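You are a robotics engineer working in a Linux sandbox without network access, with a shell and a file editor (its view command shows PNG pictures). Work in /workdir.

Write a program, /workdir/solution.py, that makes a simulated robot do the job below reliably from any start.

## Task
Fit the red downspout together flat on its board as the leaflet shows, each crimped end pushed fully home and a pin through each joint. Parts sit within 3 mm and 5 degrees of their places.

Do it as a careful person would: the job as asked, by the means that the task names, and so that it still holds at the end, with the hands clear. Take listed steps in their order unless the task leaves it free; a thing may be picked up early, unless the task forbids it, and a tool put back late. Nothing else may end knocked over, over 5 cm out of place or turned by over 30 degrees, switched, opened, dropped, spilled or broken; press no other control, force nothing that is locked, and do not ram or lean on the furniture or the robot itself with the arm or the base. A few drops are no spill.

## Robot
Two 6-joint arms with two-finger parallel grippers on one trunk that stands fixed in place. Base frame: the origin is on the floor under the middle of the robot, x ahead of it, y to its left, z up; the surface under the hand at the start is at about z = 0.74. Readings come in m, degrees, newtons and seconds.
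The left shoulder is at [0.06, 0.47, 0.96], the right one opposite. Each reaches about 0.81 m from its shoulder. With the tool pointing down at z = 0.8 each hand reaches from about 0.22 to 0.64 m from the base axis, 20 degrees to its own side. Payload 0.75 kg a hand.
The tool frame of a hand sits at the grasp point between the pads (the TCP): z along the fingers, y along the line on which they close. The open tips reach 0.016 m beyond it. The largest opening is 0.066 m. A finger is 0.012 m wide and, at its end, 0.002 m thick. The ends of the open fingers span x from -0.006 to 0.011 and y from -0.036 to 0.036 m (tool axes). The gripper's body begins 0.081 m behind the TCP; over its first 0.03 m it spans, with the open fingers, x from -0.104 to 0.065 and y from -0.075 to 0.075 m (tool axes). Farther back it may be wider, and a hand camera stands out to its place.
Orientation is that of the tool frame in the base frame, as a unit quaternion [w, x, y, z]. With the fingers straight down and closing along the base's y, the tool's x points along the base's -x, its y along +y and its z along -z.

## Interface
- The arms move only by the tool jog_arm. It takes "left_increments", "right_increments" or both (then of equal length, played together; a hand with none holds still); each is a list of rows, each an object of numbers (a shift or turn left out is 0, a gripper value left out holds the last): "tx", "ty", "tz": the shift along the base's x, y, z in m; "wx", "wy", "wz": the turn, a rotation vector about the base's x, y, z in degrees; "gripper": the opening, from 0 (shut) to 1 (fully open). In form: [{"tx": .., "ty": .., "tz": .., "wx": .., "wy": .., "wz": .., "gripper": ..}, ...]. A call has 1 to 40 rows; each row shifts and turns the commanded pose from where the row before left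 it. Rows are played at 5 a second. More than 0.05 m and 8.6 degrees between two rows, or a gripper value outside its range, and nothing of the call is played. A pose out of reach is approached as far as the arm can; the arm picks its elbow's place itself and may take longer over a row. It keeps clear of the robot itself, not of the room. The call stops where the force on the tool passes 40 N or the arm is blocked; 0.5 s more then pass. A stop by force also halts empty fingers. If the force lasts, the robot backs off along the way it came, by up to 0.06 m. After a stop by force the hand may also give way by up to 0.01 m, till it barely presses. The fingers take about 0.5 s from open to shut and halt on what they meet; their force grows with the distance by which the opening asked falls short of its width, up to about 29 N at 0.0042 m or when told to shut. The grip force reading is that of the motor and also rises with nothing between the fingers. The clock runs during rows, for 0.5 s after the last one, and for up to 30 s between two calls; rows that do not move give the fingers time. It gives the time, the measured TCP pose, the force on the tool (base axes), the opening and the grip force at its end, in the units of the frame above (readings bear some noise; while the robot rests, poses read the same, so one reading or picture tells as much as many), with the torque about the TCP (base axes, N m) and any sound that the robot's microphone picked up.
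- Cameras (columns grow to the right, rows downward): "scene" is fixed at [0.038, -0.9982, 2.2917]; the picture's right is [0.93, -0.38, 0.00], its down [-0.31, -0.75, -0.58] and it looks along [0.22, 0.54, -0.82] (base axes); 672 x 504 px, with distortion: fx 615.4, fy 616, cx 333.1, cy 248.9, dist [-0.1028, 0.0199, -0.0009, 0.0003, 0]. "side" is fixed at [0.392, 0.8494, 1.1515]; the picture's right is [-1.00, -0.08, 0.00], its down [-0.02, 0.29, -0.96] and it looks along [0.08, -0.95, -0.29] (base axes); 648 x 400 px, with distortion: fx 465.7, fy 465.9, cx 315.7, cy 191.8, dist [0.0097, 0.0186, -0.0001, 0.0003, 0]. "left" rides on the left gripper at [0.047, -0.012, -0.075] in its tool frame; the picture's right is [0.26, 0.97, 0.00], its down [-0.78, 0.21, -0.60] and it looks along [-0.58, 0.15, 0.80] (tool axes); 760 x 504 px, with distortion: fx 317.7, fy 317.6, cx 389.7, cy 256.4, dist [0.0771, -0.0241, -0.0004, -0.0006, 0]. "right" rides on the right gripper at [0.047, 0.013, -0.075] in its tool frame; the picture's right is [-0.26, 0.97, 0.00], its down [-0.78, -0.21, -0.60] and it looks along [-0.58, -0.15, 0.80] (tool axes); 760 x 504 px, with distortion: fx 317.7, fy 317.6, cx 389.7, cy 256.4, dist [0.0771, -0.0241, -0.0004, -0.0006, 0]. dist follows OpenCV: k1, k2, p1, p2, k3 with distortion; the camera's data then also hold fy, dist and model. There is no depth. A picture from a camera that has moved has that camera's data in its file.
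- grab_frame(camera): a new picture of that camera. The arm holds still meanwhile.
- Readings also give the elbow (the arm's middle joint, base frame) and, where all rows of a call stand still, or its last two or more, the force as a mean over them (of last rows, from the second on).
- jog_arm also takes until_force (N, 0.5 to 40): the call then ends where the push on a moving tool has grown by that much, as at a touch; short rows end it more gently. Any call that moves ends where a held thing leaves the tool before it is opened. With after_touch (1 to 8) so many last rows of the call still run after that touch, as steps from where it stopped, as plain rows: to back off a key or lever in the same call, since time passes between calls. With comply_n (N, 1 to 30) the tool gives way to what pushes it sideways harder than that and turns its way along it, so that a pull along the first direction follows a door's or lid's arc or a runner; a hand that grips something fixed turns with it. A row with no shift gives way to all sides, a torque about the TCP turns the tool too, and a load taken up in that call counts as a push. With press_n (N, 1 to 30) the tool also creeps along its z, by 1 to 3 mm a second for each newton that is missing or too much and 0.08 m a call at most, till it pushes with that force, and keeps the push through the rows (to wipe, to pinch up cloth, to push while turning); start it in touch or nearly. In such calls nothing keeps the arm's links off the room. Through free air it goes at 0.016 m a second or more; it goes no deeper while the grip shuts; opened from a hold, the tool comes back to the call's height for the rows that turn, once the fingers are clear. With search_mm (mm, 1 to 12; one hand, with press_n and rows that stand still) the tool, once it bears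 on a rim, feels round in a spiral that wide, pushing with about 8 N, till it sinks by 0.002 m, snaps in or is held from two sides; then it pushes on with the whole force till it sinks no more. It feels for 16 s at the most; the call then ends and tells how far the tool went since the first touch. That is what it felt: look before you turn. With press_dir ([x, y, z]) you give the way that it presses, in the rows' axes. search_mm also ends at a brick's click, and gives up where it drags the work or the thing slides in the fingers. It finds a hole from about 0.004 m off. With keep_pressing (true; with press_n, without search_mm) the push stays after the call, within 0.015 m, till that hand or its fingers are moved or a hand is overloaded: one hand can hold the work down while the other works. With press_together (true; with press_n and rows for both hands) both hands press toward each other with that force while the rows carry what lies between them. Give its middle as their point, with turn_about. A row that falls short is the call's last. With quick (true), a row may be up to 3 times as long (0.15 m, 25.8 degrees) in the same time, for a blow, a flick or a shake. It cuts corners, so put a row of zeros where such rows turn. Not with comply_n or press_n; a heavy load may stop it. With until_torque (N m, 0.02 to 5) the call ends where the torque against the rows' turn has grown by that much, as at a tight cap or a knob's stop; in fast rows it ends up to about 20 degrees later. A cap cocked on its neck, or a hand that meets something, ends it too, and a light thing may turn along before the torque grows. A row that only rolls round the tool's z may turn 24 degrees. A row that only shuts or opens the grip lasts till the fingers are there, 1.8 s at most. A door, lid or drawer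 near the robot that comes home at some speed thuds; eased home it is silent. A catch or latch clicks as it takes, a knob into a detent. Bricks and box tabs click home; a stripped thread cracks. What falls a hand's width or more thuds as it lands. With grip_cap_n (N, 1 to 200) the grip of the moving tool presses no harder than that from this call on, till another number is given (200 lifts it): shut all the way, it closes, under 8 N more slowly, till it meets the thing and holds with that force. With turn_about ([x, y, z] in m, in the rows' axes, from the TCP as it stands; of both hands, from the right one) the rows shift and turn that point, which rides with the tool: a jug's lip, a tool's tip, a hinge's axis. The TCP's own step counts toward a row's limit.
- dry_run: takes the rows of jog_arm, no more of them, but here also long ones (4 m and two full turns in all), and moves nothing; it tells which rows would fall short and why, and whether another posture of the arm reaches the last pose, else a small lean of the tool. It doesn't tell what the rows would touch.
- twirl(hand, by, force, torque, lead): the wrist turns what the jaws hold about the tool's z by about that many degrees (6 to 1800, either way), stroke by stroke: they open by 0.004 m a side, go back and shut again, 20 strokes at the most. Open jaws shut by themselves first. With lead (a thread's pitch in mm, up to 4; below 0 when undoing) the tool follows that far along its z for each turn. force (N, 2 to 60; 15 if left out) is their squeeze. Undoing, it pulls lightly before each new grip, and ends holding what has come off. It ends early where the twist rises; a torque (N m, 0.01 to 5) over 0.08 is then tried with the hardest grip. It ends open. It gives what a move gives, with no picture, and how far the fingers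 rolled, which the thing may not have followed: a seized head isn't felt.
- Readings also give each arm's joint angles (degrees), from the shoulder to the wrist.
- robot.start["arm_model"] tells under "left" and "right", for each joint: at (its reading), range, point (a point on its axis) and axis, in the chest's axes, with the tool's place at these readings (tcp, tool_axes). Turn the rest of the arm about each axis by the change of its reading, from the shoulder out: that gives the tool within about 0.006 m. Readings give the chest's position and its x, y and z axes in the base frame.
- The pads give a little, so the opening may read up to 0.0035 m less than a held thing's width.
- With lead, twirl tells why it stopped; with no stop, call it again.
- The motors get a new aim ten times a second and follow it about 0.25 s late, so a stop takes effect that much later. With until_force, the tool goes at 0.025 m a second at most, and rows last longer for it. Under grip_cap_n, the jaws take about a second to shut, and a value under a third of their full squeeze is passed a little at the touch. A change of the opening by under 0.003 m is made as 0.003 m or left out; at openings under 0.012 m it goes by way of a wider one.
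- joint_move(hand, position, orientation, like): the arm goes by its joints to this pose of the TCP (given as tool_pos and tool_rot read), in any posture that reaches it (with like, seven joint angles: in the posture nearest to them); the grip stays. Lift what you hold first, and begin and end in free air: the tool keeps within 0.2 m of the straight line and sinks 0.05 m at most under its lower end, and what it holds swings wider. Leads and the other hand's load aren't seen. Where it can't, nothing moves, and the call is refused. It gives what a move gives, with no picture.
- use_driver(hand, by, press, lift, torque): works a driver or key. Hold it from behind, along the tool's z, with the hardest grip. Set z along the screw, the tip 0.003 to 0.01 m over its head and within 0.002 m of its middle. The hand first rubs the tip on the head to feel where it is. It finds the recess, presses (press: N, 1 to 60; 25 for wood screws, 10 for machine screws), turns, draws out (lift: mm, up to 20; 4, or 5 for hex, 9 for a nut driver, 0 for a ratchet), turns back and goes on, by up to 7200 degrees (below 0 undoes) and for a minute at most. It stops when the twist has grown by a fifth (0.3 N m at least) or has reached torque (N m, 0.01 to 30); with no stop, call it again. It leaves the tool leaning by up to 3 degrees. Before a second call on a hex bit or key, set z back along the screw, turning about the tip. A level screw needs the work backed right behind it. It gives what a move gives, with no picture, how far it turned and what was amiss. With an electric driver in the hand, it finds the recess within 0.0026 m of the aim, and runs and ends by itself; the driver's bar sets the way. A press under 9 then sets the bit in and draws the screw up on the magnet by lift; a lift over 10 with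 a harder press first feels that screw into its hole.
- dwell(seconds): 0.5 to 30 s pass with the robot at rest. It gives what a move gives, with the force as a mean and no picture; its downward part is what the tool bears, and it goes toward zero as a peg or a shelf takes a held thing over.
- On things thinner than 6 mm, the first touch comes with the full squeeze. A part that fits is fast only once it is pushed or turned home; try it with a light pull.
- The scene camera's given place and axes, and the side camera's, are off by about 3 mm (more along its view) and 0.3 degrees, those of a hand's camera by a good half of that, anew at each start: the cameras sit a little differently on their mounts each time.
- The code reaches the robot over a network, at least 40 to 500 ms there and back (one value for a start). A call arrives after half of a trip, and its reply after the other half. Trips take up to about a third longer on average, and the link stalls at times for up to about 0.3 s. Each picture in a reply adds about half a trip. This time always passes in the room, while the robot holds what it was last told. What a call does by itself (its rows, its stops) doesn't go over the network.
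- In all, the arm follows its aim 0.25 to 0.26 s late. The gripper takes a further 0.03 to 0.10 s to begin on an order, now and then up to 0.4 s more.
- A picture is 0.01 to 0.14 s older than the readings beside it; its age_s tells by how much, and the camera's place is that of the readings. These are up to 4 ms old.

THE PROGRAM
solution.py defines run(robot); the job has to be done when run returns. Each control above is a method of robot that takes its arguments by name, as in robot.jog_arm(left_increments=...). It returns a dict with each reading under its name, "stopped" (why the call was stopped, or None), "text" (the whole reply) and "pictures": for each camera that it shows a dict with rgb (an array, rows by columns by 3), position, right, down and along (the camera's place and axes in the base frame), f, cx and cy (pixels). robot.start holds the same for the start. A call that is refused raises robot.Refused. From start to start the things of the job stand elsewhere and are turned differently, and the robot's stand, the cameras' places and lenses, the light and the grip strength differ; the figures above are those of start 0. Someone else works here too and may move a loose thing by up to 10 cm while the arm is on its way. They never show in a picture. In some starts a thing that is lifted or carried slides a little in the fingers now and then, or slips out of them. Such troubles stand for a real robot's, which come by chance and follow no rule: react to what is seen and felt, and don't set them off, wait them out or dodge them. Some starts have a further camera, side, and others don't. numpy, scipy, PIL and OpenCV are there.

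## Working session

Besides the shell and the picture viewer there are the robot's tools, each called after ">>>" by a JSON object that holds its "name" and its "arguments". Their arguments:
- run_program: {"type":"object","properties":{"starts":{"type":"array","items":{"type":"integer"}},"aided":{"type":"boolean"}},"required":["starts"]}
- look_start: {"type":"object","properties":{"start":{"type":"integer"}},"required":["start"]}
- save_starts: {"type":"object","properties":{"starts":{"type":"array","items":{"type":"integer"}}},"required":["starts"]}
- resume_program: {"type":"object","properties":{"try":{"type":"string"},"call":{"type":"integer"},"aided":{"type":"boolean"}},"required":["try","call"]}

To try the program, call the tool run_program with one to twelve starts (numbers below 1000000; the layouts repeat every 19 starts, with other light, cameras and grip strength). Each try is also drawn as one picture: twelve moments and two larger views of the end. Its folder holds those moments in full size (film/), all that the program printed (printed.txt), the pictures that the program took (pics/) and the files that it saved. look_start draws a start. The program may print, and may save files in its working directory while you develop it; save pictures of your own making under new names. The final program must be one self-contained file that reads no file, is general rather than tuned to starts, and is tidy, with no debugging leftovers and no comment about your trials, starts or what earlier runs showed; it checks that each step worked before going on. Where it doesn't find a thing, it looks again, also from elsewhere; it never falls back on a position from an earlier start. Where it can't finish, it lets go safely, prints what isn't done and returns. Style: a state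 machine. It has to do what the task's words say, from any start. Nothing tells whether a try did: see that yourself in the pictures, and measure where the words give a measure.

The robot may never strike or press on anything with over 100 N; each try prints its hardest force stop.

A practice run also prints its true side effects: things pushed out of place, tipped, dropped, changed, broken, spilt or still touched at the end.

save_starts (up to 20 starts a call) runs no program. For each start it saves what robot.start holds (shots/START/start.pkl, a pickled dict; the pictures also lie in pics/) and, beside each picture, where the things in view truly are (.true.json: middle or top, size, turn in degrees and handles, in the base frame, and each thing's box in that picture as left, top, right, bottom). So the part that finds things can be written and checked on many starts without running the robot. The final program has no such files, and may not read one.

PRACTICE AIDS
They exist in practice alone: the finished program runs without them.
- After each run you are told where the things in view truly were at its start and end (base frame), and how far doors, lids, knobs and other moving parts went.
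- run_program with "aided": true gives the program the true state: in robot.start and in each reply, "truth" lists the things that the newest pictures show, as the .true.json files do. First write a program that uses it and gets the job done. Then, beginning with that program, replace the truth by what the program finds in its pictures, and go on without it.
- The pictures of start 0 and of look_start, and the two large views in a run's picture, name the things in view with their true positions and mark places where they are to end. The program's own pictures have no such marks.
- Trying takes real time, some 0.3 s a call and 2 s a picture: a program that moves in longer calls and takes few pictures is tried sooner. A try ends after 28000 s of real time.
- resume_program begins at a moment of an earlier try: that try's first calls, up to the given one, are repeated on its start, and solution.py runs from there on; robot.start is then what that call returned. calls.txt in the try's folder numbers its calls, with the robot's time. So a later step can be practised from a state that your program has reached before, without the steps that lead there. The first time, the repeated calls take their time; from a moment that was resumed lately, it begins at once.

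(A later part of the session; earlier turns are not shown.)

>>> {"name": "resume_program", "arguments": {"try": "039_start130", "call": 696, "aided": true}}

```text
start 130: the program ran to its end; ended at 2034 s after 170 calls; force stops 0; side effects: none; picture: runs/043_start130/film.png
truly, at the start (base frame, m): red elbow middle [0.342, 0.368, 0.792], turned -62.0 degrees; short red pipe middle [0.444, 0.121, 0.792], turned -38.0 degrees; red elbow middle [0.532, 0.398, 0.792], turned -15.0 degrees; long red pipe middle [0.582, 0.016, 0.792], turned -90.0 degrees; red elbow middle [0.545, -0.305, 0.792], turned -90.0 degrees; medium red pipe middle [0.359, -0.224, 0.792], turned -52.0 degrees; sheet pin middle [0.522, -0.072, 0.758], turned -36.0 degrees; sheet pin middle [0.515, 0.211, 0.758], turned 162.0 degrees; sheet pin middle [0.365, 0.191, 0.758], turned 15.0 degrees; sheet pin middle [0.474, 0.203, 0.758], turned -137.0 degrees; sheet pin middle [0.338, -0.013, 0.758], turned -147.0 degrees; downspout kit board middle [0.447, 0.055, 0.755], turned -90.0 degrees
truly, at the end (base frame, m): red elbow middle [0.405, 0.276, 0.792], turned -86.0 degrees; short red pipe middle [0.488, 0.235, 0.792], turned -11.0 degrees; red elbow middle [0.566, 0.184, 0.792], turned -11.0 degrees; long red pipe middle [0.602, 0.047, 0.792], turned -86.0 degrees; red elbow middle [0.576, -0.091, 0.792], turned -86.0 degrees; medium red pipe middle [0.481, -0.149, 0.792], turned -162.0 degrees; sheet pin middle [0.608, -0.039, 0.838], turned 16.0 degrees; sheet pin middle [0.523, 0.228, 0.838], turned 106.0 degrees; sheet pin middle [0.596, 0.131, 0.838], turned -21.0 degrees; sheet pin middle [0.455, 0.242, 0.838], turned 87.0 degrees; sheet pin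 middle [0.532, -0.132, 0.838], turned 120.0 degrees
Not done: the end with the medium pipe lies 4.3 mm from its place.
TRUE seams [1.3 1.3 0. ] [-0.1  0.6  0. ] [1.4 0.7 0. ] [-0.5  0.2  0. ] [ 0.9  0.  -1. ]
```

```bash
cd /workdir; cat runs/043_start130/trace.txt
```

```text
696 [0s] INSPECT 
     seen 704 C[0.5 0.9 0.6] moved[0. 0. 0.] M[-2.3  0.8  0.2] moved[-0.1 -0.   0.1]
     seen 710 L[ 0.5  0.7 -0.5] moved[ 0.  -0.1 -0. ] C[-0.4  1.3  0.2] moved[-0.  0. -0.]
     seen 720 B[ 1.4 -0.8  0.6] moved[-0.  0.  0.] S[ 1.  -0.6 -0. ] moved[ 0.  -0.   0.1] A[-0.   0.3  1.2] moved[-0.1  0.   0.1]
     standing [[1, 1, 1, 1, 1], [1, 1, 1, 1, 1], [1, 1, 1, 1, 1], [1, 1, 1, 1], [1, 1, 1, 1]]
     buttons r:M r:CM r:M r:CM r:C r:C l:SA l:SA l:SA l:SA leans C1.4 L0.0 A1.1 S0.8 M1.5 gaps 0.2 0.0 0.0 0.4 0.0
     skew 8.0 12.7 A[-1.5 -0.7  2. ] S[-3.1 -3.8  2.7] B[-5.1 -8.1  3. ] C[-2.2  0.6 -1.9] M[-4.1  4.3 -2.2] L [  0.5923   0.1446 273.1687] kinks [-2.  -0.8 -0.3 -1.9 -0.3]
     true         A[-1.1  0.3  1. ] S[-1.9 -1.4  1.9] B[-3.5 -4.1  1.9] C[-3.4  0.3 -2.8] M[-6.4  5.3 -3.2] L [  0.5888   0.1457 -85.966 ] kinks [-1.  -0.9  0.  -2.8 -0.3] tilts [0, 0, 0, 0, 0]
721 [89s] STRAIGHTEN M right lean0 tw0 tilt0 w57/66 lift0.0 cost0.1 [  0.537  -0.127 195.97 ]->[  0.541  -0.128 198.169]
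     seen 724 M[-3.   0.   0.4] moved[-0.9  0.  -0.1]
     held 727 [ 0.8 -0.  -1.2] [-0.1 -0.2  0. ] 0.0559
       nudge [-0.9  0.7 -0.  -0.1] [-0.  -0.2  0.1  0.2] [-0.3  0.2  0.1  0.4] [-0.5  0.2  0.   0.6] [1.  1.2 0.  0.1]
733 [151s] INSPECT 
     seen 739 C[-0.9  1.5  1. ] moved[-0.1  0.   0. ] M[-2.8  0.5 -0. ] moved[-0.1  0.1 -0.1]
     seen 745 L[-0.4  1.6 -0.4] moved[ 0.   0.1 -0.1] C[-1.   1.   0.9] moved[ 0.  -0.1 -0. ]
     seen 754 B[ 1.3 -0.7  0.6] moved[-0.  0. -0.] S[ 1.7 -0.3 -0.2] moved[0.  0.  0.1] A[-0.5  0.4  1.4] moved[ 0.  -0.   0.1]
     standing [[1, 1, 1, 1, 1, 1], [1, 1], [1, 1, 1, 1], [1, 1, 1, 1], [1, 1, 1, 1, 1]]
     buttons r:CM r:M r:CM r:C r:CM r:M l:SA l:SA l:SA l:SA leans C1.1 L0.0 A1.1 S0.7 M1.5 gaps 0.0 0.0 0.0 0.0 0.0
     skew 1.5 13.1 A[-1.7 -1.   2.3] S[-3.6 -4.3  2.6] B[-5.5 -8.4  2.9] C[-0.4  0.1 -0.3] M[-0.7  0.6 -0.3] L [  0.5928   0.1454 273.2199] kinks [-2.3 -0.3 -0.3 -0.3  0.1]
     true         A[-1.   0.2  1. ] S[-1.8 -1.5  1.9] B[-3.4 -4.   1.8] C[-1.4  0.1 -1.2] M[-2.9  1.7 -1. ] L [  0.5888   0.1459 -85.909 ] kinks [-1.  -0.9  0.  -1.2  0.2] tilts [0, 0, 0, 0, 0]
755 [224s] STRAIGHTEN B left lean0 tw0 tilt0 w57/66 lift0.0 cost2.1 [  0.359   0.331 276.091]->[  0.368   0.341 273.22 ]
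     seen 757 B[ 1.3 -1.7  0.2] moved[-1.4 -1.2 -0.4]
     held 760 [-0.1 -0.4  0.2] [-0.1  0.2  0. ] 0.0564
       nudge [-1.2 -0.4  0.1 -0.1] [-1.  -0.5  0.   0. ] [-0.6 -0.6  0.   0.1] [ 0.4  0.5 -0.1  0. ] [ 0.9 -0.8 -0.   0.2] [-0.1 -0.2 -0.   0.2] [-0.1 -0.3 -0.   0.3] [-0.2 -0.2 -0.   0.3] [-0.3 -0.2 -0.   0.3]
770 [283s] INSPECT 
     seen 778 B[ 1.6 -1.4  0.6] moved[-0. -0.  0.] S[ 1.2 -0.8  0.6] moved[-0. -0.  0.] A[ 2.5 -0.4  0.3] moved[ 0.1  0.1 -0.1]
     seen 785 L[-0.4  1.9 -0.4] moved[-0.   0.   0.1] C[-0.6  1.4  0.7] moved[0. 0. 0.]
     seen 791 C[-0.4  1.8  0.5] moved[ 0.1 -0.1  0. ] M[-3.  -0.7  0.9] moved[-0.1 -0.   0. ]
     standing [[1, 1, 1, 1, 1, 1], [1, 1, 1, 1], [1, 1, 1, 1], [1, 1, 1, 1], [1, 1, 1, 1, 1]]
     buttons l:SA l:SAL l:SA l:SA r:C r:CM r:M r:CM r:CM r:CM leans C0.4 L0.7 A0.4 S0.4 M0.8 gaps 0.1 0.0 0.0 0.0 0.0
     skew 2.9 3.2 A[ 0.4  0.4 -0.6] S[ 1.   1.2 -0.6] B[ 1.4  2.2 -0.6] C[-1.4  0.5 -1.2] M[-2.2  1.5 -0.3] L [  0.5918   0.1446 273.7734] kinks [ 0.6  0.   0.  -1.2  0.9]
     true         A[ 0.3  0.8 -0.8] S[ 0.8  1.8 -1. ] B[ 1.4  3.5 -1.2] C[-1.5  0.2 -1.2] M[-2.9  1.7 -1. ] L [  0.5888   0.1459 -85.9038] kinks [ 0.8  0.2  0.2 -1.2  0.2] tilts [0, 0, 0, 0, 0]
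792 [345s] STRAIGHTEN M right lean0 tw0 tilt0 w57/66 lift0.0 cost0.1 [  0.541  -0.128 198.522]->[  0.543  -0.129 198.773]
     seen 794 M[-3.3 -0.3  0.2] moved[-0.7  0.2 -0.9]
     held 797 [ 0.9 -0.   1.2] [ 0.2 -0.1 -0. ] 0.0559
       nudge [0.1 1.1 0.2 2.7] [0.3 1.5 0.2 2.6] [-1.7 -1.4 -0.1 -2. ] [ 0.7  0.1 -0.1 -1.3] [-0.2 -0.2  0.1  0.3] [-0.8 -0.1  0.   0.8] [-0.6  0.1  0.   0.4] [-1.   0.1 -0.   0.5]
806 [409s] INSPECT 
     seen 812 C[-1.6  1.1  1.2] moved[-0.1  0.2 -0. ] M[-2.2  0.2  0.3] moved[-0.1  0.  -0. ]
     seen 818 L[-2.3  0.6 -0.1] moved[-0.   0.2 -0.1] C[-1.9  0.4  1.4] moved[ 0. -0.  0.]
     seen 827 B[ 1.  -0.5  1.1] moved[ 0.  -0.   0.1] S[-3.7 -0.6  0.1] moved[ 0. -0.  0.] A[-1.5  1.1  0.1] moved[ 0.1  0.1 -0.2]
     standing [[1, 1, 1, 1, 1, 1], [1, 1], [1, 1, 1, 1], [1, 1, 1, 1], [1, 1, 1, 1, 1]]
     buttons r:CM r:M r:CM r:M r:C r:CM l:SA l:SA l:SA l:SA leans C0.7 L0.0 A0.5 S0.3 M0.7 gaps 0.0 0.0 0.3 0.0 0.0
     skew 3.0 2.1 A[ 0.1  0.  -0.1] S[ 0.1  0.2 -0.3] B[-0.8 -0.2  1.1] C[-1.   0.4 -0.8] M[-1.7  1.7 -0.7] L [  0.5961   0.144  273.4569] kinks [ 0.1  0.2 -1.4 -0.8  0.1]
     true         A[-0.2  0.5  0.3] S[-0.6  0.2  0.4] B[-1.9 -0.7  0.6] C[-0.6 -0.2 -0.6] M[-1.4  0.9 -0.6] L [  0.5935   0.1454 -86.4323] kinks [-0.3 -0.1 -0.3 -0.6  0. ] tilts [0, 0, 0, 0, 0]
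828 [486s] STRAIGHTEN M right lean0 tw0 tilt0 w57/66 lift0.0 cost0.1 [  0.544  -0.128 197.765]->[  0.546  -0.129 198.457]
     seen 831 M[-2.5 -0.1  0.2] moved[-0.7 -0.1 -0.1]
     held 835 [-1.2 -0.   1.9] [-0.   0.3 -0. ] 0.0559
       nudge [1.4 1.  0.  2.4] [1.8 0.6 0.1 2.3] [ 0.1 -0.  -0.   0.7] [0.9 0.5 0.  0.6] [1.2 0.9 0.  0.8] [2.  1.5 0.  1. ]
842 [551s] INSPECT 
     seen 848 C[-0.   1.4  0. ] moved[-0.   0.1 -0. ] M[-2.2  0.2  0.4] moved[-0.1  0.  -0. ]
     seen 854 L[-0.1 -1.4  0.6] moved[-0.1  0.   0. ] C[-0.3  1.   0.1] moved[0. 0. 0.]
     seen 863 B[ 0.8 -0.3  0.7] moved[-0.  0. -0.] S[ 0.4 -0.5  0.1] moved[ 0.  -0.1  0.1] A[ 0.7 -0.1  0.5] moved[-0.2  0.1 -0. ]
     standing [[1, 1, 1, 1, 1, 1], [1, 1, 1, 1], [1, 1, 1, 1], [1, 1, 1, 1], [1, 1, 1, 1, 1]]
     buttons r:CM r:M r:CM r:M r:C r:CM l:SA l:SA l: l:SA leans C0.8 L0.0 A0.7 S0.4 M0.4 gaps 0.0 0.0 0.2 0.0 0.0
     skew 4.3 1.8 A[ 0.2  0.1 -0.3] S[ 0.5  0.8 -1. ] B[0.5 1.6 0.2] C[-1.   0.4 -0.8] M[-2.   2.3 -1.3] L [  0.5966   0.1445 274.122 ] kinks [ 0.3  0.7 -1.2 -0.8 -0.5]
     true         A[-0.5  0.7  0.1] S[-0.7  0.8 -0.2] B[-1.6  0.9  0. ] C[-0.4  0.  -0.4] M[-1.7  1.6 -1.2] L [  0.5946   0.146  -85.8004] kinks [-0.1  0.3 -0.2 -0.4 -0.8] tilts [0, 0, 0, 0, 0]
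864 [620s] LEAVE 
Not done: the end with the medium pipe lies 4.3 mm from its place.
TRUE seams [1.3 1.3 0. ] [-0.1  0.6  0. ] [1.4 0.7 0. ] [-0.5  0.2  0. ] [ 0.9  0.  -1. ]
```

```bash
cd /workdir; wc -l src/*.py; ls runs | tail -20; cat dev/mk.sh
```

```text
    83 src/a_geom.py
    73 src/b_arm.py
   199 src/c_view.py
   146 src/d_hand.py
   128 src/e_kit.py
   314 src/f_find.py
   245 src/g_plan.py
   306 src/h_moves.py
    71 src/i_route.py
   567 src/j_job.py
  2132 total
035_start125
035_start126
035_start127
036_start126
037_start126
038_start146
039_start128
039_start130
039_start131
039_start133
039_start134
039_start136
039_start137
039_start139
039_start145
039_start146
040_start128
041_start130
042_start130
043_start130
#!/bin/bash
# usage: mk.sh [python lines appended]
cd /workdir; cat src/[a-y]_*.py dev/devkit.py dev/trace.py > solution.py; for l in "$@"; do echo "$l" >> solution.py; done; python -m py_compile solution.py
```

```bash
cd /workdir; cat src/j_job.py
```

```text
# ---------------------------------------------------------------- the job

# Poses for a look round, given for the left hand: x, y, z, yaw, lean, roll.
PARK = (0.28, 0.52, 1.05, 0, 0, 0)
SURVEY = [(0.34, 0.42, 1.06, 0, 0, 0), (0.50, 0.44, 1.04, 0, 0, 0), (0.55, 0.28, 0.95, -60, 22, 35),
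          (0.48, 0.16, 1.04, -20, 5, 20), (0.34, 0.14, 1.06, -20, 0, 20), (0.32, 0.16, 0.93, -45, 35, 0),
          (0.44, 0.04, 0.94, -48, 12, -70), (0.46, 0.10, 0.93, 10, 18, 100), (0.50, 0.22, 0.94, -30, -18, 0),
          (0.27, 0.20, 1.05, -30, -8, 30), (0.27, 0.42, 1.05, 0, -8, 0)]
PIN_COUNT = len(STEPS)
SEAT = PIN_SHANK - (TOP_Z - HOLE_Z)         # how far below the hole the tip of a seated pin is
# Where a pin is tried in its first, second and third go at a hole: how far beyond it and beside it.
FEELS = [[(0, 0), (0, 0), (-0.003, 0)], [(0, 0), (0.003, 0), (-0.005, 0)], [(0, 0), (0, 0.0025), (0, -0.0025)]]
SIDESTEPS = [0, 0, 0.0015, -0.0015]          # how far to the side a crimp is aimed in its first, second, ... go at a mouth
GLIDE = 0.0008                              # how far over the board a part is pushed along
TOLERANCE, GOOD_SKEW = 0.003, 0.0025        # how far a part may lie from its place, and how far it is left to
MOST_TROUBLES, MOST_MOVES, MOST_PUSHES, MOST_NUDGES = 12, 130, 6, 3


class State(enum.Enum):
    SURVEY = 'look round and find everything'
    DECIDE = 'choose the next step'
    CARRY = 'bring a part or a pin to another place'
    PUSH = 'push a crimp home'
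    MEASURE = 'look closely at a joint'
    PIN = 'put a pin through a joint'
    INSPECT = 'measure the finished downspout'
    STRAIGHTEN = 'take the kinks out of a pinned branch'
    RECOVER = 'let go after a step that failed'
    LEAVE = 'take the hands away and report'
    END = 'nothing more'


def pose_at(grasp, place, lift=0.0):
    """The tool's pose in one grasp of a thing at a place."""
    p, r = tool_poses(grasp, place, lift)
    return p[0, 0], r[0, 0]


class Job:
    """The state machine: each state is a method that does its step, checks it and returns the next state."""

    def __init__(self, robot):
        self.robot = robot
        self.hands = [Hand(side, robot) for side in SIDES]
        self.out = list(self.hands)             # hands that are not parked
        self.board, self.parts, self.pins = None, make_kit(), []
        self.move = self.step = self.branch = self.attempt = self.hold = None
        self.built = []                         # the joints that have been made
        self.gaps, self.skews = {}, {}          # of joints and branches, as measured since a part was last touched
        self.entries, self.pushes, self.stalled, self.nudges = (collections.Counter() for _ in range(4))
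        self.driven, self.troubles, self.moves = [], [], 0
        self.recovering = False

    def run(self):
        state = State.SURVEY
        while state is not State.END:
            try:
                state = getattr(self, state.name.lower())()
            except (Trouble, self.robot.Refused) as trouble:
                self.troubles.append(str(trouble))
                state = State.RECOVER if state is not State.LEAVE else State.END

    @property
    def world(self):
        return World(self.board, [part for part in self.parts if part.place is not None] + self.pins)

    @property
    def planner(self):
        return Planner(self.hands, self.board, self.parts, self.pins)

    # -------- going about

    def park(self, hand):
        goal = hand.joints(hand.own_pose(*PARK))
        hand.swing([goal] if self.board is None else route(hand, goal, self.world))
        self.out.remove(hand)

    def bring_out(self, hand):
        """Only one hand is over the board at a time."""
        for other in [h for h in self.out if h is not hand]:
            self.park(other)
        self.out = [hand]

    def travel(self, hand, goal, opening, world=None):
        world = world or self.world
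        if hand.leeway(goal) < -2:
            raise Trouble(f'the {hand.side} hand does not reach there')
        self.bring_out(hand)
        if opening != hand.opening:
            ends, cost = exits(hand, hand.goal, world)
            if len(ends) and headroom(hand, hand.pose, hand.opening) < 0:
                hand.swing([ends[cost.argmin()]])
            hand.grip(opening)
        hand.swing(route(hand, goal, world))

    def look_at(self, hand, spots, weights, count):
        views = []
        for q in viewpoints(hand, spots, weights, self.world, count):
            self.travel(hand, q, FULL_OPENING)
            views.append(hand.look())
        return views

    def nearest_hand(self, spot):
        return min(self.hands, key=lambda hand: norm(hand.shoulder - spot) - 0.03 * (hand in self.out))

    # -------- keeping track of things

    def refit(self, part, views, reach):
        """Brings a part's place up to date if the views show enough of it. Returns whether its hole or pin bears that out."""
        others = [p for p in self.parts if p is not part and p.place is not None]
        place, merit, holes = fit_part(part, part.place, views, others, reach)
        if merit + 40 * holes < -20:
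            raise Trouble(f'the {part.name} is not where it was')
        if merit + 40 * holes > 30:
            part.place = place
        return holes > 0 or part.pinned

    def refind(self, pin, views):
        for reach in (0.005, 0.018):
            found = fit_pin(views, pin.place, reach, self.parts, 0.04)
            if found and norm(found[1][:2] - pin.place[:2]) < reach - 0.001 and all(
                    norm(found[1][:2] - other.place[:2]) > 0.01 for other in self.pins if other is not pin):
                pin.place = found[1]
                return
        raise Trouble('a pin is not where it was')

    def observe(self, views, things, reach=0.006):
        """Brings the places of some things up to date, and makes sure that nothing else in sight has moved."""
        for part in [t for t in things if isinstance(t, Part)]:
            self.refit(part, views, reach)
        if any(at_odds(view, self.board, self.parts) for view in views):
            raise Trouble('a part is not where it was')
        for pin in self.pins:
            if pin in things or any(astray(view, pin, self.parts) for view in views):
                self.refind(pin, views)

    def study(self, hand, parts):
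        """Looks closely at some parts, most of all at their holes."""
        spots = [to_world(p.place, p.points([-0.036, 0.036], TOP_Z - 0.01, 0.025)) for p in parts]
        weights = [np.full(len(s), 1 / len(s)) for s in spots] + [np.full(len(parts), 0.7)]
        views = self.look_at(hand, np.concatenate(spots + [[p.hole() for p in parts]]), np.concatenate(weights), 1 + len(parts))
        for part in parts:
            if not views or not self.refit(part, views, 0.012):
                views += self.look_at(self.nearest_hand(part.hole()), part.hole()[None], np.ones(1), 2)
                if not views or not self.refit(part, views, 0.012):
                    raise Trouble(f'the hole in the {part.name} is not where it should be')
        self.observe(views, parts, 0.004)
        return views

    def note_standing_pins(self, views, parts):
        for part in parts:
            votes = [vote for vote in (pin_stands(view, part) for view in views) if vote is not None]
            if votes:
                part.pinned = bool(np.mean(votes) > 0.4)

    def place_by_seam(self, step, views):
        """A pinned pipe shows neither its hole nor its ends, so its place along its axis is taken from a seam."""
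        crimp, mouth = (self.parts[i] for i in sorted(step))
        pipe, closing = (crimp, 1) if mouth.bend else (mouth, -1)
        pipe.place = compose(pipe.place, [closing * seam(self.parts, *step)[0], 0, 0])
        pipe.place = compose(pipe.place, [-closing * min(dark_line(views, mouth) or 0, 0.002), 0, 0])

    def trace_chain(self, views):
        """Follows the joined parts from the long pipe on; a push may have shoved them. Returns those found."""
        pipe = self.parts[ANCHOR]
        for shifts in (np.outer(np.arange(-4, 5), [0, 0.025, 0]), np.outer(np.arange(-6, 7), [0.016, 0, 0])):
            pipe.place, there = best_fit(pipe, [compose(pipe.place, shift) for shift in shifts], views, [])
        known = [pipe] * bool(there)
        for moving, fixed in [step for step in STEPS if self.pushes[step]]:
            part, mouth = self.parts[moving], self.parts[max(moving, fixed)]
            if self.parts[fixed] not in known:
                continue
            gaps = range(4) if mouth not in self.driven else range(-4, 5) if mouth is pipe else [0]
            guesses = [home(self.parts, moving, fixed, gap * 0.014) for gap in gaps] + [part.place] * (part.place is not None)
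            part.place, there = best_fit(part, guesses, views, known)
            known += [part] * bool(there)
            if there and mouth in self.driven and not mouth.bend:
                self.place_by_seam((moving, fixed), views)
        return known

    def locate(self, views):
        """Finds the parts and pins in some views. Returns whether all of them are there."""
        known = self.trace_chain(views) if self.pushes[STEPS[0]] and self.parts[ANCHOR].place is not None else []
        missing = [part for part in self.parts if part not in known]
        for part in missing:
            part.place = None
        search_parts(missing, views, self.board, known)
        if any(part.place is None for part in self.parts):
            return False
        final = assembly(self.parts, self.parts[ANCHOR].place)[0]
        (a, a_home), (b, b_home) = [(self.parts[i], final[i].place) for i in (2, 4)]
        if norm((a.place - a_home)[:2]) + norm((b.place - b_home)[:2]) > norm((b.place - a_home)[:2]) + norm((a.place - b_home)[:2]):
            a.place, b.place = b.place, a.place
        self.note_standing_pins(views, self.driven)
        lying = PIN_COUNT - sum(part.pinned for part in self.parts)
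        self.pins = [Pin(place) for place in find_pins(views, self.board, self.parts)[:lying]]
        return len(self.pins) == lying

    # -------- taking and letting go

    def take(self, hand, thing, grasp):
        """Looks at a thing, comes down round it and shuts the fingers.

        Returns the grasp as it came about, or None if the thing lies otherwise than was planned for."""
        planned, taking, is_pin = compose(thing.place, thing.middle), grasp.taking(), isinstance(thing, Pin)
        self.attempt = hand, hand.joints(pose_at(taking, thing.place))
        self.travel(hand, hand.joints(pose_at(taking, thing.place, thing.hover)), grasp.opening[0])
        self.observe([hand.look()], [thing])
        off = relative(planned, compose(thing.place, thing.middle))
        if norm(off[:2]) > 0.003 or abs(off[2]) > 5:
            return None
        self.hold = hand, thing, grasp, None
        over, close, down = (pose_at(taking, thing.place, lift) for lift in (thing.hover, thing.skim, -0.003 * is_pin))
        hand.run_up(over, close, down, 0.0015)
        hand.learn(0.6)
        hand.line([down], 0.04, steady=True)
        if hand.miss()[2] < -0.009:
            raise Trouble(f'the fingers met something on their way round the {thing.name}')
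        hand.grip(0)
        self.check_grip()
        p, r = hand.pose
        across = np.r_[r[:2, 1], 0] / norm(r[:2, 1])
        slide = p - pose_at(taking, thing.place)[0]
        slide -= across * (slide @ across)
        if is_pin:
            slide[2] = (FINGERTIP @ grasp.pose[1][0].T)[:, 2].min() - (FINGERTIP @ r.T)[:, 2].min()
        back = rot_z(heading(grasp.pose[1][0][:, 1]) - heading(across))
        held = grasp.pose[0] + back @ slide, (back @ r)[None]
        self.hold = hand, thing, grasp, held
        return held

    def check_grip(self):
        hand, thing, grasp, _ = self.hold
        if not -0.0045 < hand.width - grasp.width[0] < 0.003:
            raise Trouble(f'the {thing.name} is not properly between the fingers')

    def held_place(self):
        """Where the hand has what it holds."""
        (p, r), held = self.hold[0].pose, self.hold[3]
        yaw = heading(r[:, 1]) - heading(held[1][0, :, 1])
        return np.r_[(p - rot_z(yaw) @ held[0][0])[:2], yaw]

    def release(self):
        hand, thing, grasp, _ = self.hold
        hand.relax()
        hand.grip(grasp.opening[0])
        self.hold, hand.load = None, np.zeros((0, 4))
        hand.shift(UP * thing.hover, 0.05)

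    def set_down(self, place):
        hand, thing, _, held = self.hold
        over, close, down = (pose_at(held, place, lift) for lift in (0.02, 0.008, -0.001))
        hand.run_up(over, close, down, 0.002, 2)
        hand.learn(0.6)
        hand.line([down], 0.03, steady=True)
        thing.place = self.held_place()
        self.release()

    def put_back(self):
        """Lays a held pin down where it was taken."""
        hand, pin, _, held = self.hold
        self.travel(hand, hand.joints(pose_at(held, pin.place, pin.hover)), 0, self.world.without(pin))
        self.set_down(pin.place)

    # -------- joining

    def ajar(self, step, next_to_pin):
        """Whether a joint may stand too far open."""
        if step not in self.gaps:
            return next_to_pin or seam(self.parts, *step)[0] > 0.0055
        allowed = 0.0025 if not next_to_pin else 0.0005 if self.stalled[step] else 0.0012
        return self.gaps[step] > allowed and self.pushes[step] < MOST_PUSHES

    def slide_home(self, moving, fixed, shut):
        """Lines the held part up and slides it in until its seam comes to shut, where the joint is closed. The crimp
        creeps over the rim; if it has caught on it before, it goes in only a little way, and a little to one side."""
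        hand, part, _, held = self.hold
        part.place = self.held_place()
        gap, offset, _ = seam(self.parts, moving, fixed) - [shut, 0, 0]
        stop = -0.001

        def pose(back, lift=GLIDE):
            return pose_at(held, home(self.parts, moving, fixed, shut + back, offset), lift)

        if gap < ENTERED:
            hand.way = 0.7 * np.sign(hand.joints(pose(gap - 0.01)) - hand.joints(pose(gap)))
        else:
            start, gap, offset = max(gap, LINE_UP), CRIMP + 0.002, SIDESTEPS[self.entries[self.step] % len(SIDESTEPS)]
            stop = CRIMP - 0.01 if self.entries[self.step] else stop
            self.entries[self.step] += 1
            hand.run_up(pose(start, 0.004), pose(gap + 0.004, 0.004), pose(0, 0.004), 0.001, 1)
            for _ in range(3):
                hand.run_up(pose(start + 0.002), pose(gap + 0.004), pose(0), 0.0015, 2)
                for back in (0.002, 0):
                    hand.line([pose(gap + back)], 0.01, steady=True)
                    off = norm(np.cross(hand.miss()[:3], pose(1)[0] - pose(0)[0]))
                    hand.learn(0.4)
                if off < 0.0012:
                    break
        unloaded = hand.bias.copy()
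        for _ in range(10):
            gap = max(gap - (0.003 if gap > CRIMP - 0.003 else 0.008), stop)
            hand.line([pose(gap)], 0.012, steady=True)
            part.place = self.held_place()
            if seam(self.parts, moving, fixed)[0] < shut + stop + 0.0007:
                break
            hand.learn(0.5)
        hand.bias = unloaded

    # -------- pinning

    def aim_pin(self, part, body, tip, rotation, feel):
        """Looks at the held pin and at a hole, and brings the tip just over it. Returns the tip and the spot aimed at."""
        hand, hole = self.hold[0], part.hole()
        self.check_grip()
        view, axis = hand.look(), (tip - body) / norm(tip - body)
        slide = slide_in_hand(view, body, axis)
        if not abs(slide) < 0.006:
            raise Trouble('the pin has slid in the fingers')
        tip, hole = tip + slide * axis, (find_hole(view, part, part.place) or [hole])[0]
        target = hole + rot_z(heading(rotation[:, 2])) @ [feel[0] - 0.0005, feel[1], 0] - 0.0006 * along(part.place[2])
        hand.run_up(*[(target + UP * lift - rotation @ tip, rotation) for lift in (0.019, 0.008, -SEAT)], 0.002)
        hand.trim(tip, target + UP * 0.0035, 0.0008)
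        return tip, target

    def sink_pin(self, part, tip, target):
        """Lowers the held pin with a light push. If it stalls, its tip is steered to the side where the crimp's hole
        lies when a joint stands a little open. Returns whether the pin is seated."""
        hand, stalls = self.hold[0], 0
        for _ in range(12):
            now, goal = (p + r @ tip - target for p, r in (hand.pose, hand.true_pose(hand.goal)))
            blocked = now[2] - goal[2] > 0.003
            stalls += blocked
            if blocked and -now[2] > SEAT - 0.0035 or stalls > 3:
                break
            steer = (-0.001 * stalls * along(part.place[2]) - now) * blocked
            lowest = max(now[2] - 0.0075, -SEAT - 0.0045, goal[2] - (0.0025 if goal[2] > -0.001 else 0.0075))
            hand.shift(np.r_[steer[:2], lowest - goal[2]], 0.015)
        return -now[2] > SEAT - 0.0035

    # -------- the states

    def survey(self):
        for hand in list(self.out):
            self.park(hand)
        views = []
        for turn in (0, 25, -25):
            for hand in self.hands:
                if hand.opening != FULL_OPENING:
                    hand.grip(FULL_OPENING)
                self.out = [hand]
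                for x, y, z, yaw, lean, roll in SURVEY:
                    q = hand.joints(hand.own_pose(x - abs(turn) * 0.0008, y + turn * 0.0016, z, yaw, lean, roll + turn))
                    if hand.leeway(q) > 0:
                        hand.swing([q])
                        views.append(hand.look())
                hand.swing([hand.joints(hand.own_pose(*PARK))])
                self.out = []
            if self.board is None:
                agree = calibrate(self.hands, views) > 12
                tied = [sum(agree[i].any() for i, v in enumerate(views) if v.arm is hand) for hand in self.hands]
                self.board = find_board(views) if min(tied) >= 6 else None
            if self.board is not None and self.locate(views):
                break
        if self.board is None or any(part.place is None for part in self.parts):
            self.troubles.append('not all parts can be found')
            return State.LEAVE
        self.gaps, self.skews = {}, {}
        return State.DECIDE

    def decide(self):
        self.moves, self.attempt = self.moves + 1, None
        if self.moves > MOST_MOVES or len(self.troubles) >= MOST_TROUBLES:
            return State.LEAVE
        planner = self.planner
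        self.built = built = planner.built()
        bare = [step for index in PIN_ORDER for step in STEPS if max(step) == index and not self.parts[index].pinned]
        for self.step in built:
            if self.step in bare and self.ajar(self.step, built == STEPS and self.step == bare[0]):
                if self.step not in self.gaps:
                    return State.MEASURE
                self.move = planner.fit(*self.step) or planner.fit(*self.step[::-1])
                if self.move:
                    return State.CARRY if self.move.lift else State.PUSH
        if built != STEPS:
            self.step = STEPS[len(built)]
            if self.step not in self.gaps and (self.pushes[self.step] or planner.joined(*self.step)):
                return State.MEASURE
            if planner.joined(*self.step):
                self.move = None
            elif built or planner.workable(self.parts[ANCHOR].place):
                self.move = planner.clear_pin()
            else:
                self.move = planner.lay_anchor()
            self.move = self.move or planner.fit(*self.step)
        elif bare and self.pins:
            self.step = bare[0]
            self.move = planner.pin(max(self.step))
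            if isinstance(self.move, tuple):
                return State.PIN
        elif not bare and not self.skews:
            return State.INSPECT
        else:
            for self.branch, off in self.skews.items():
                if off > GOOD_SKEW and self.nudges[self.branch] < MOST_NUDGES:
                    self.move = planner.straighten(self.branch)
                    if self.move:
                        return State.STRAIGHTEN
            return State.LEAVE
        if not self.move:
            raise Trouble('no way was found to go on')
        return State.CARRY if self.move.lift else State.PUSH

    def carry(self):
        move = self.move
        hand, thing = move.hand, move.thing
        held = self.take(hand, thing, move.grasp)
        if held is None:
            return State.DECIDE
        hand.line([pose_at(held, place, move.lift) for place in move.places] + [pose_at(held, move.places[-1], CARRY_LIFTS[0])], 0.08)
        self.check_grip()
        hand.learn(0.7)
        self.set_down(move.places[-1])
        if isinstance(thing, Pin):
            self.observe([hand.look()], [thing])
            return State.DECIDE
        self.gaps.clear()
        if thing is self.parts[self.step[0]] and self.planner.joined(*self.step):
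            return State.MEASURE
        self.study(hand, [thing])
        return State.DECIDE

    def push(self):
        part, gap = self.move.thing, self.gaps[self.step]
        self.gaps.clear()
        if self.take(self.move.hand, part, self.move.grasp) is None:
            return State.DECIDE
        self.pushes[self.step] += 1
        moving, fixed = self.step if part is self.parts[self.step[0]] else self.step[::-1]
        self.slide_home(moving, fixed, seam(self.parts, moving, fixed)[0] - gap)
        self.check_grip()
        self.release()
        return State.MEASURE

    def measure(self):
        crimp, mouth = (self.parts[i] for i in sorted(self.step))
        views = self.study(self.nearest_hand(mouth.hole()), [crimp, mouth])
        gap = seam(self.parts, *self.step)[0]
        if gap < CRIMP / 2 and self.planner.joined(*self.step):
            place, _ = best_fit(mouth, [mouth.place, compose(mouth.place, [CRIMP, 0, 0])], views, [crimp])
            if norm(place[:2] - mouth.place[:2]) > CRIMP / 2:       # the hole in a bare crimp passed for the one in the mouth
                raise Trouble(f'the crimp has not gone into the {mouth.name}')
            line = dark_line(views, mouth)
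            if line is not None and gap < 0.007:       # the dark line tells narrow gaps best
                gap = line if line < 0.0026 else max(gap, line)
        self.gaps[self.step] = gap
        return State.DECIDE

    def pin(self):
        (hand, pin, grasp), part = self.move, self.parts[max(self.step)]
        held = self.take(hand, pin, grasp)
        if held is None:
            return State.DECIDE
        held = held[0][0], held[1][0]
        body, tip = ((np.array([x, 0, PIN_Z]) - held[0]) @ held[1] for x in (0, PIN_BODY / 2 + PIN_SHANK))
        world = self.world.without(pin)
        cost, yaw = plan_drive(hand, part, held, world)
        if np.isinf(cost):
            raise Trouble(f'the hole in the {part.name} is out of reach')
        hand.load = np.array([[*body, 0.009], [*(body + tip) / 2, 0.005], [*tip, 0.004]])
        rotation = pin_poses(held, part.hole(), [yaw], 0)[1][0, 0]
        hand.shift(UP * pin.hover, 0.06)
        self.travel(hand, hand.joints((part.hole() + UP * 0.022 - rotation @ tip, rotation)), 0, world)
        self.gaps.clear()
        for feel in FEELS[self.stalled[self.step] % len(FEELS)]:
            point, target = self.aim_pin(part, body, tip, rotation, feel)
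            if self.sink_pin(part, point, target):
                break
            hand.relax()
            hand.shift(UP * (target[2] + 0.022 - (hand.pose[0] + rotation @ point)[2]), 0.04)
        else:
            self.stalled[self.step] += 1
            self.put_back()
            self.troubles.append(f'the pin does not go through the joint at the {part.name}')
            return State.DECIDE
        self.pins.remove(pin)
        self.driven.append(part)
        part.pinned = True
        self.release()
        self.note_standing_pins([hand.look()], [part])
        if not part.pinned:
            raise Trouble(f'the pin does not stand in the {part.name}')
        return State.DECIDE

    def inspect(self):
        views, pinned = [], [self.parts[i] for i in PIN_ORDER]
        groups = [self.parts[:ANCHOR], self.parts[ANCHOR:-1], self.parts[ANCHOR + 1:]]
        for parts in groups[::-1] if self.nearest_hand(self.parts[-1].hole()) in self.out else groups:
            views += self.study(self.nearest_hand(parts[1].hole()), parts)
        self.note_standing_pins(views, pinned)
        if not all(part.pinned for part in pinned):
            raise Trouble('a pin has come out')
        leans = link_up(self.parts, views)
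        self.skews = {branch: skew(self.parts, branch, leans) for branch in BRANCHES}
        return State.DECIDE

    def straighten(self):
        """Slides a branch's last part to its place. The fingers then open, are set exactly and shut again to centre it."""
        hand, part = self.move.hand, self.move.thing
        self.skews = {}
        self.nudges[self.branch] += 1
        held = self.take(hand, part, self.move.grasp)
        if held is None:
            return State.DECIDE
        pose = pose_at(held, compose(part.place, relative(*self.move.places)))
        hand.line([pose], 0.01)
        self.check_grip()
        hand.grip(FULL_OPENING)
        hand.trim(np.zeros(3), pose[0], 0.0004)
        hand.grip(0)
        self.release()
        final = assembly(self.parts, self.parts[ANCHOR].place)[0]
        for i in self.branch:
            self.parts[i].place = final[i].place
        return State.DECIDE

    def recover(self):
        if self.attempt:
            (hand, q), self.attempt = self.attempt, None
            hand.shunned.append(q)
        if self.hold:
            hand, thing, grasp, held = self.hold
            again, self.recovering = self.recovering, True      # a second trouble here leads straight to letting go
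            if held is not None and hand.width > 0.005 and not again:
                if isinstance(thing, Pin):
                    self.put_back()
                else:
                    hand.shift(UP * (held[0][0, 2] - hand.pose[0][2]), 0.03)
            if self.hold:
                self.release()
        self.recovering = False
        return State.SURVEY if len(self.troubles) < MOST_TROUBLES else State.LEAVE

    def leave(self):
        pinned = [self.parts[max(step)].pinned for step in STEPS]
        for step, fast in zip(STEPS, pinned):
            names = ' and '.join('the ' + self.parts[i].name for i in step)
            if step not in self.built:
                print(f'Not done: {names} are not joined.')
            elif not fast:
                print(f'Not done: the joint of {names} has no pin.')
        skews = [self.skews.get(branch, np.nan) for branch in BRANCHES]
        for branch, off in zip(BRANCHES, skews):
            if all(pinned) and not off <= TOLERANCE:
                print(f'Not done: the end with the {self.parts[branch[-1]].name}',
                      'is not checked.' if np.isnan(off) else f'lies {off * 1000:.1f} mm from its place.')
        if all(pinned) and np.max(skews) <= TOLERANCE:
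            print(f'Done: all five joints are pushed home and pinned; the parts lie within {max(skews) * 1000:.1f} mm of their places.')
        elif self.troubles:
            print('Last trouble:', self.troubles[-1])
        for hand in list(self.out):
            self.park(hand)
        return State.END


def run(robot):
    Job(robot).run()
```

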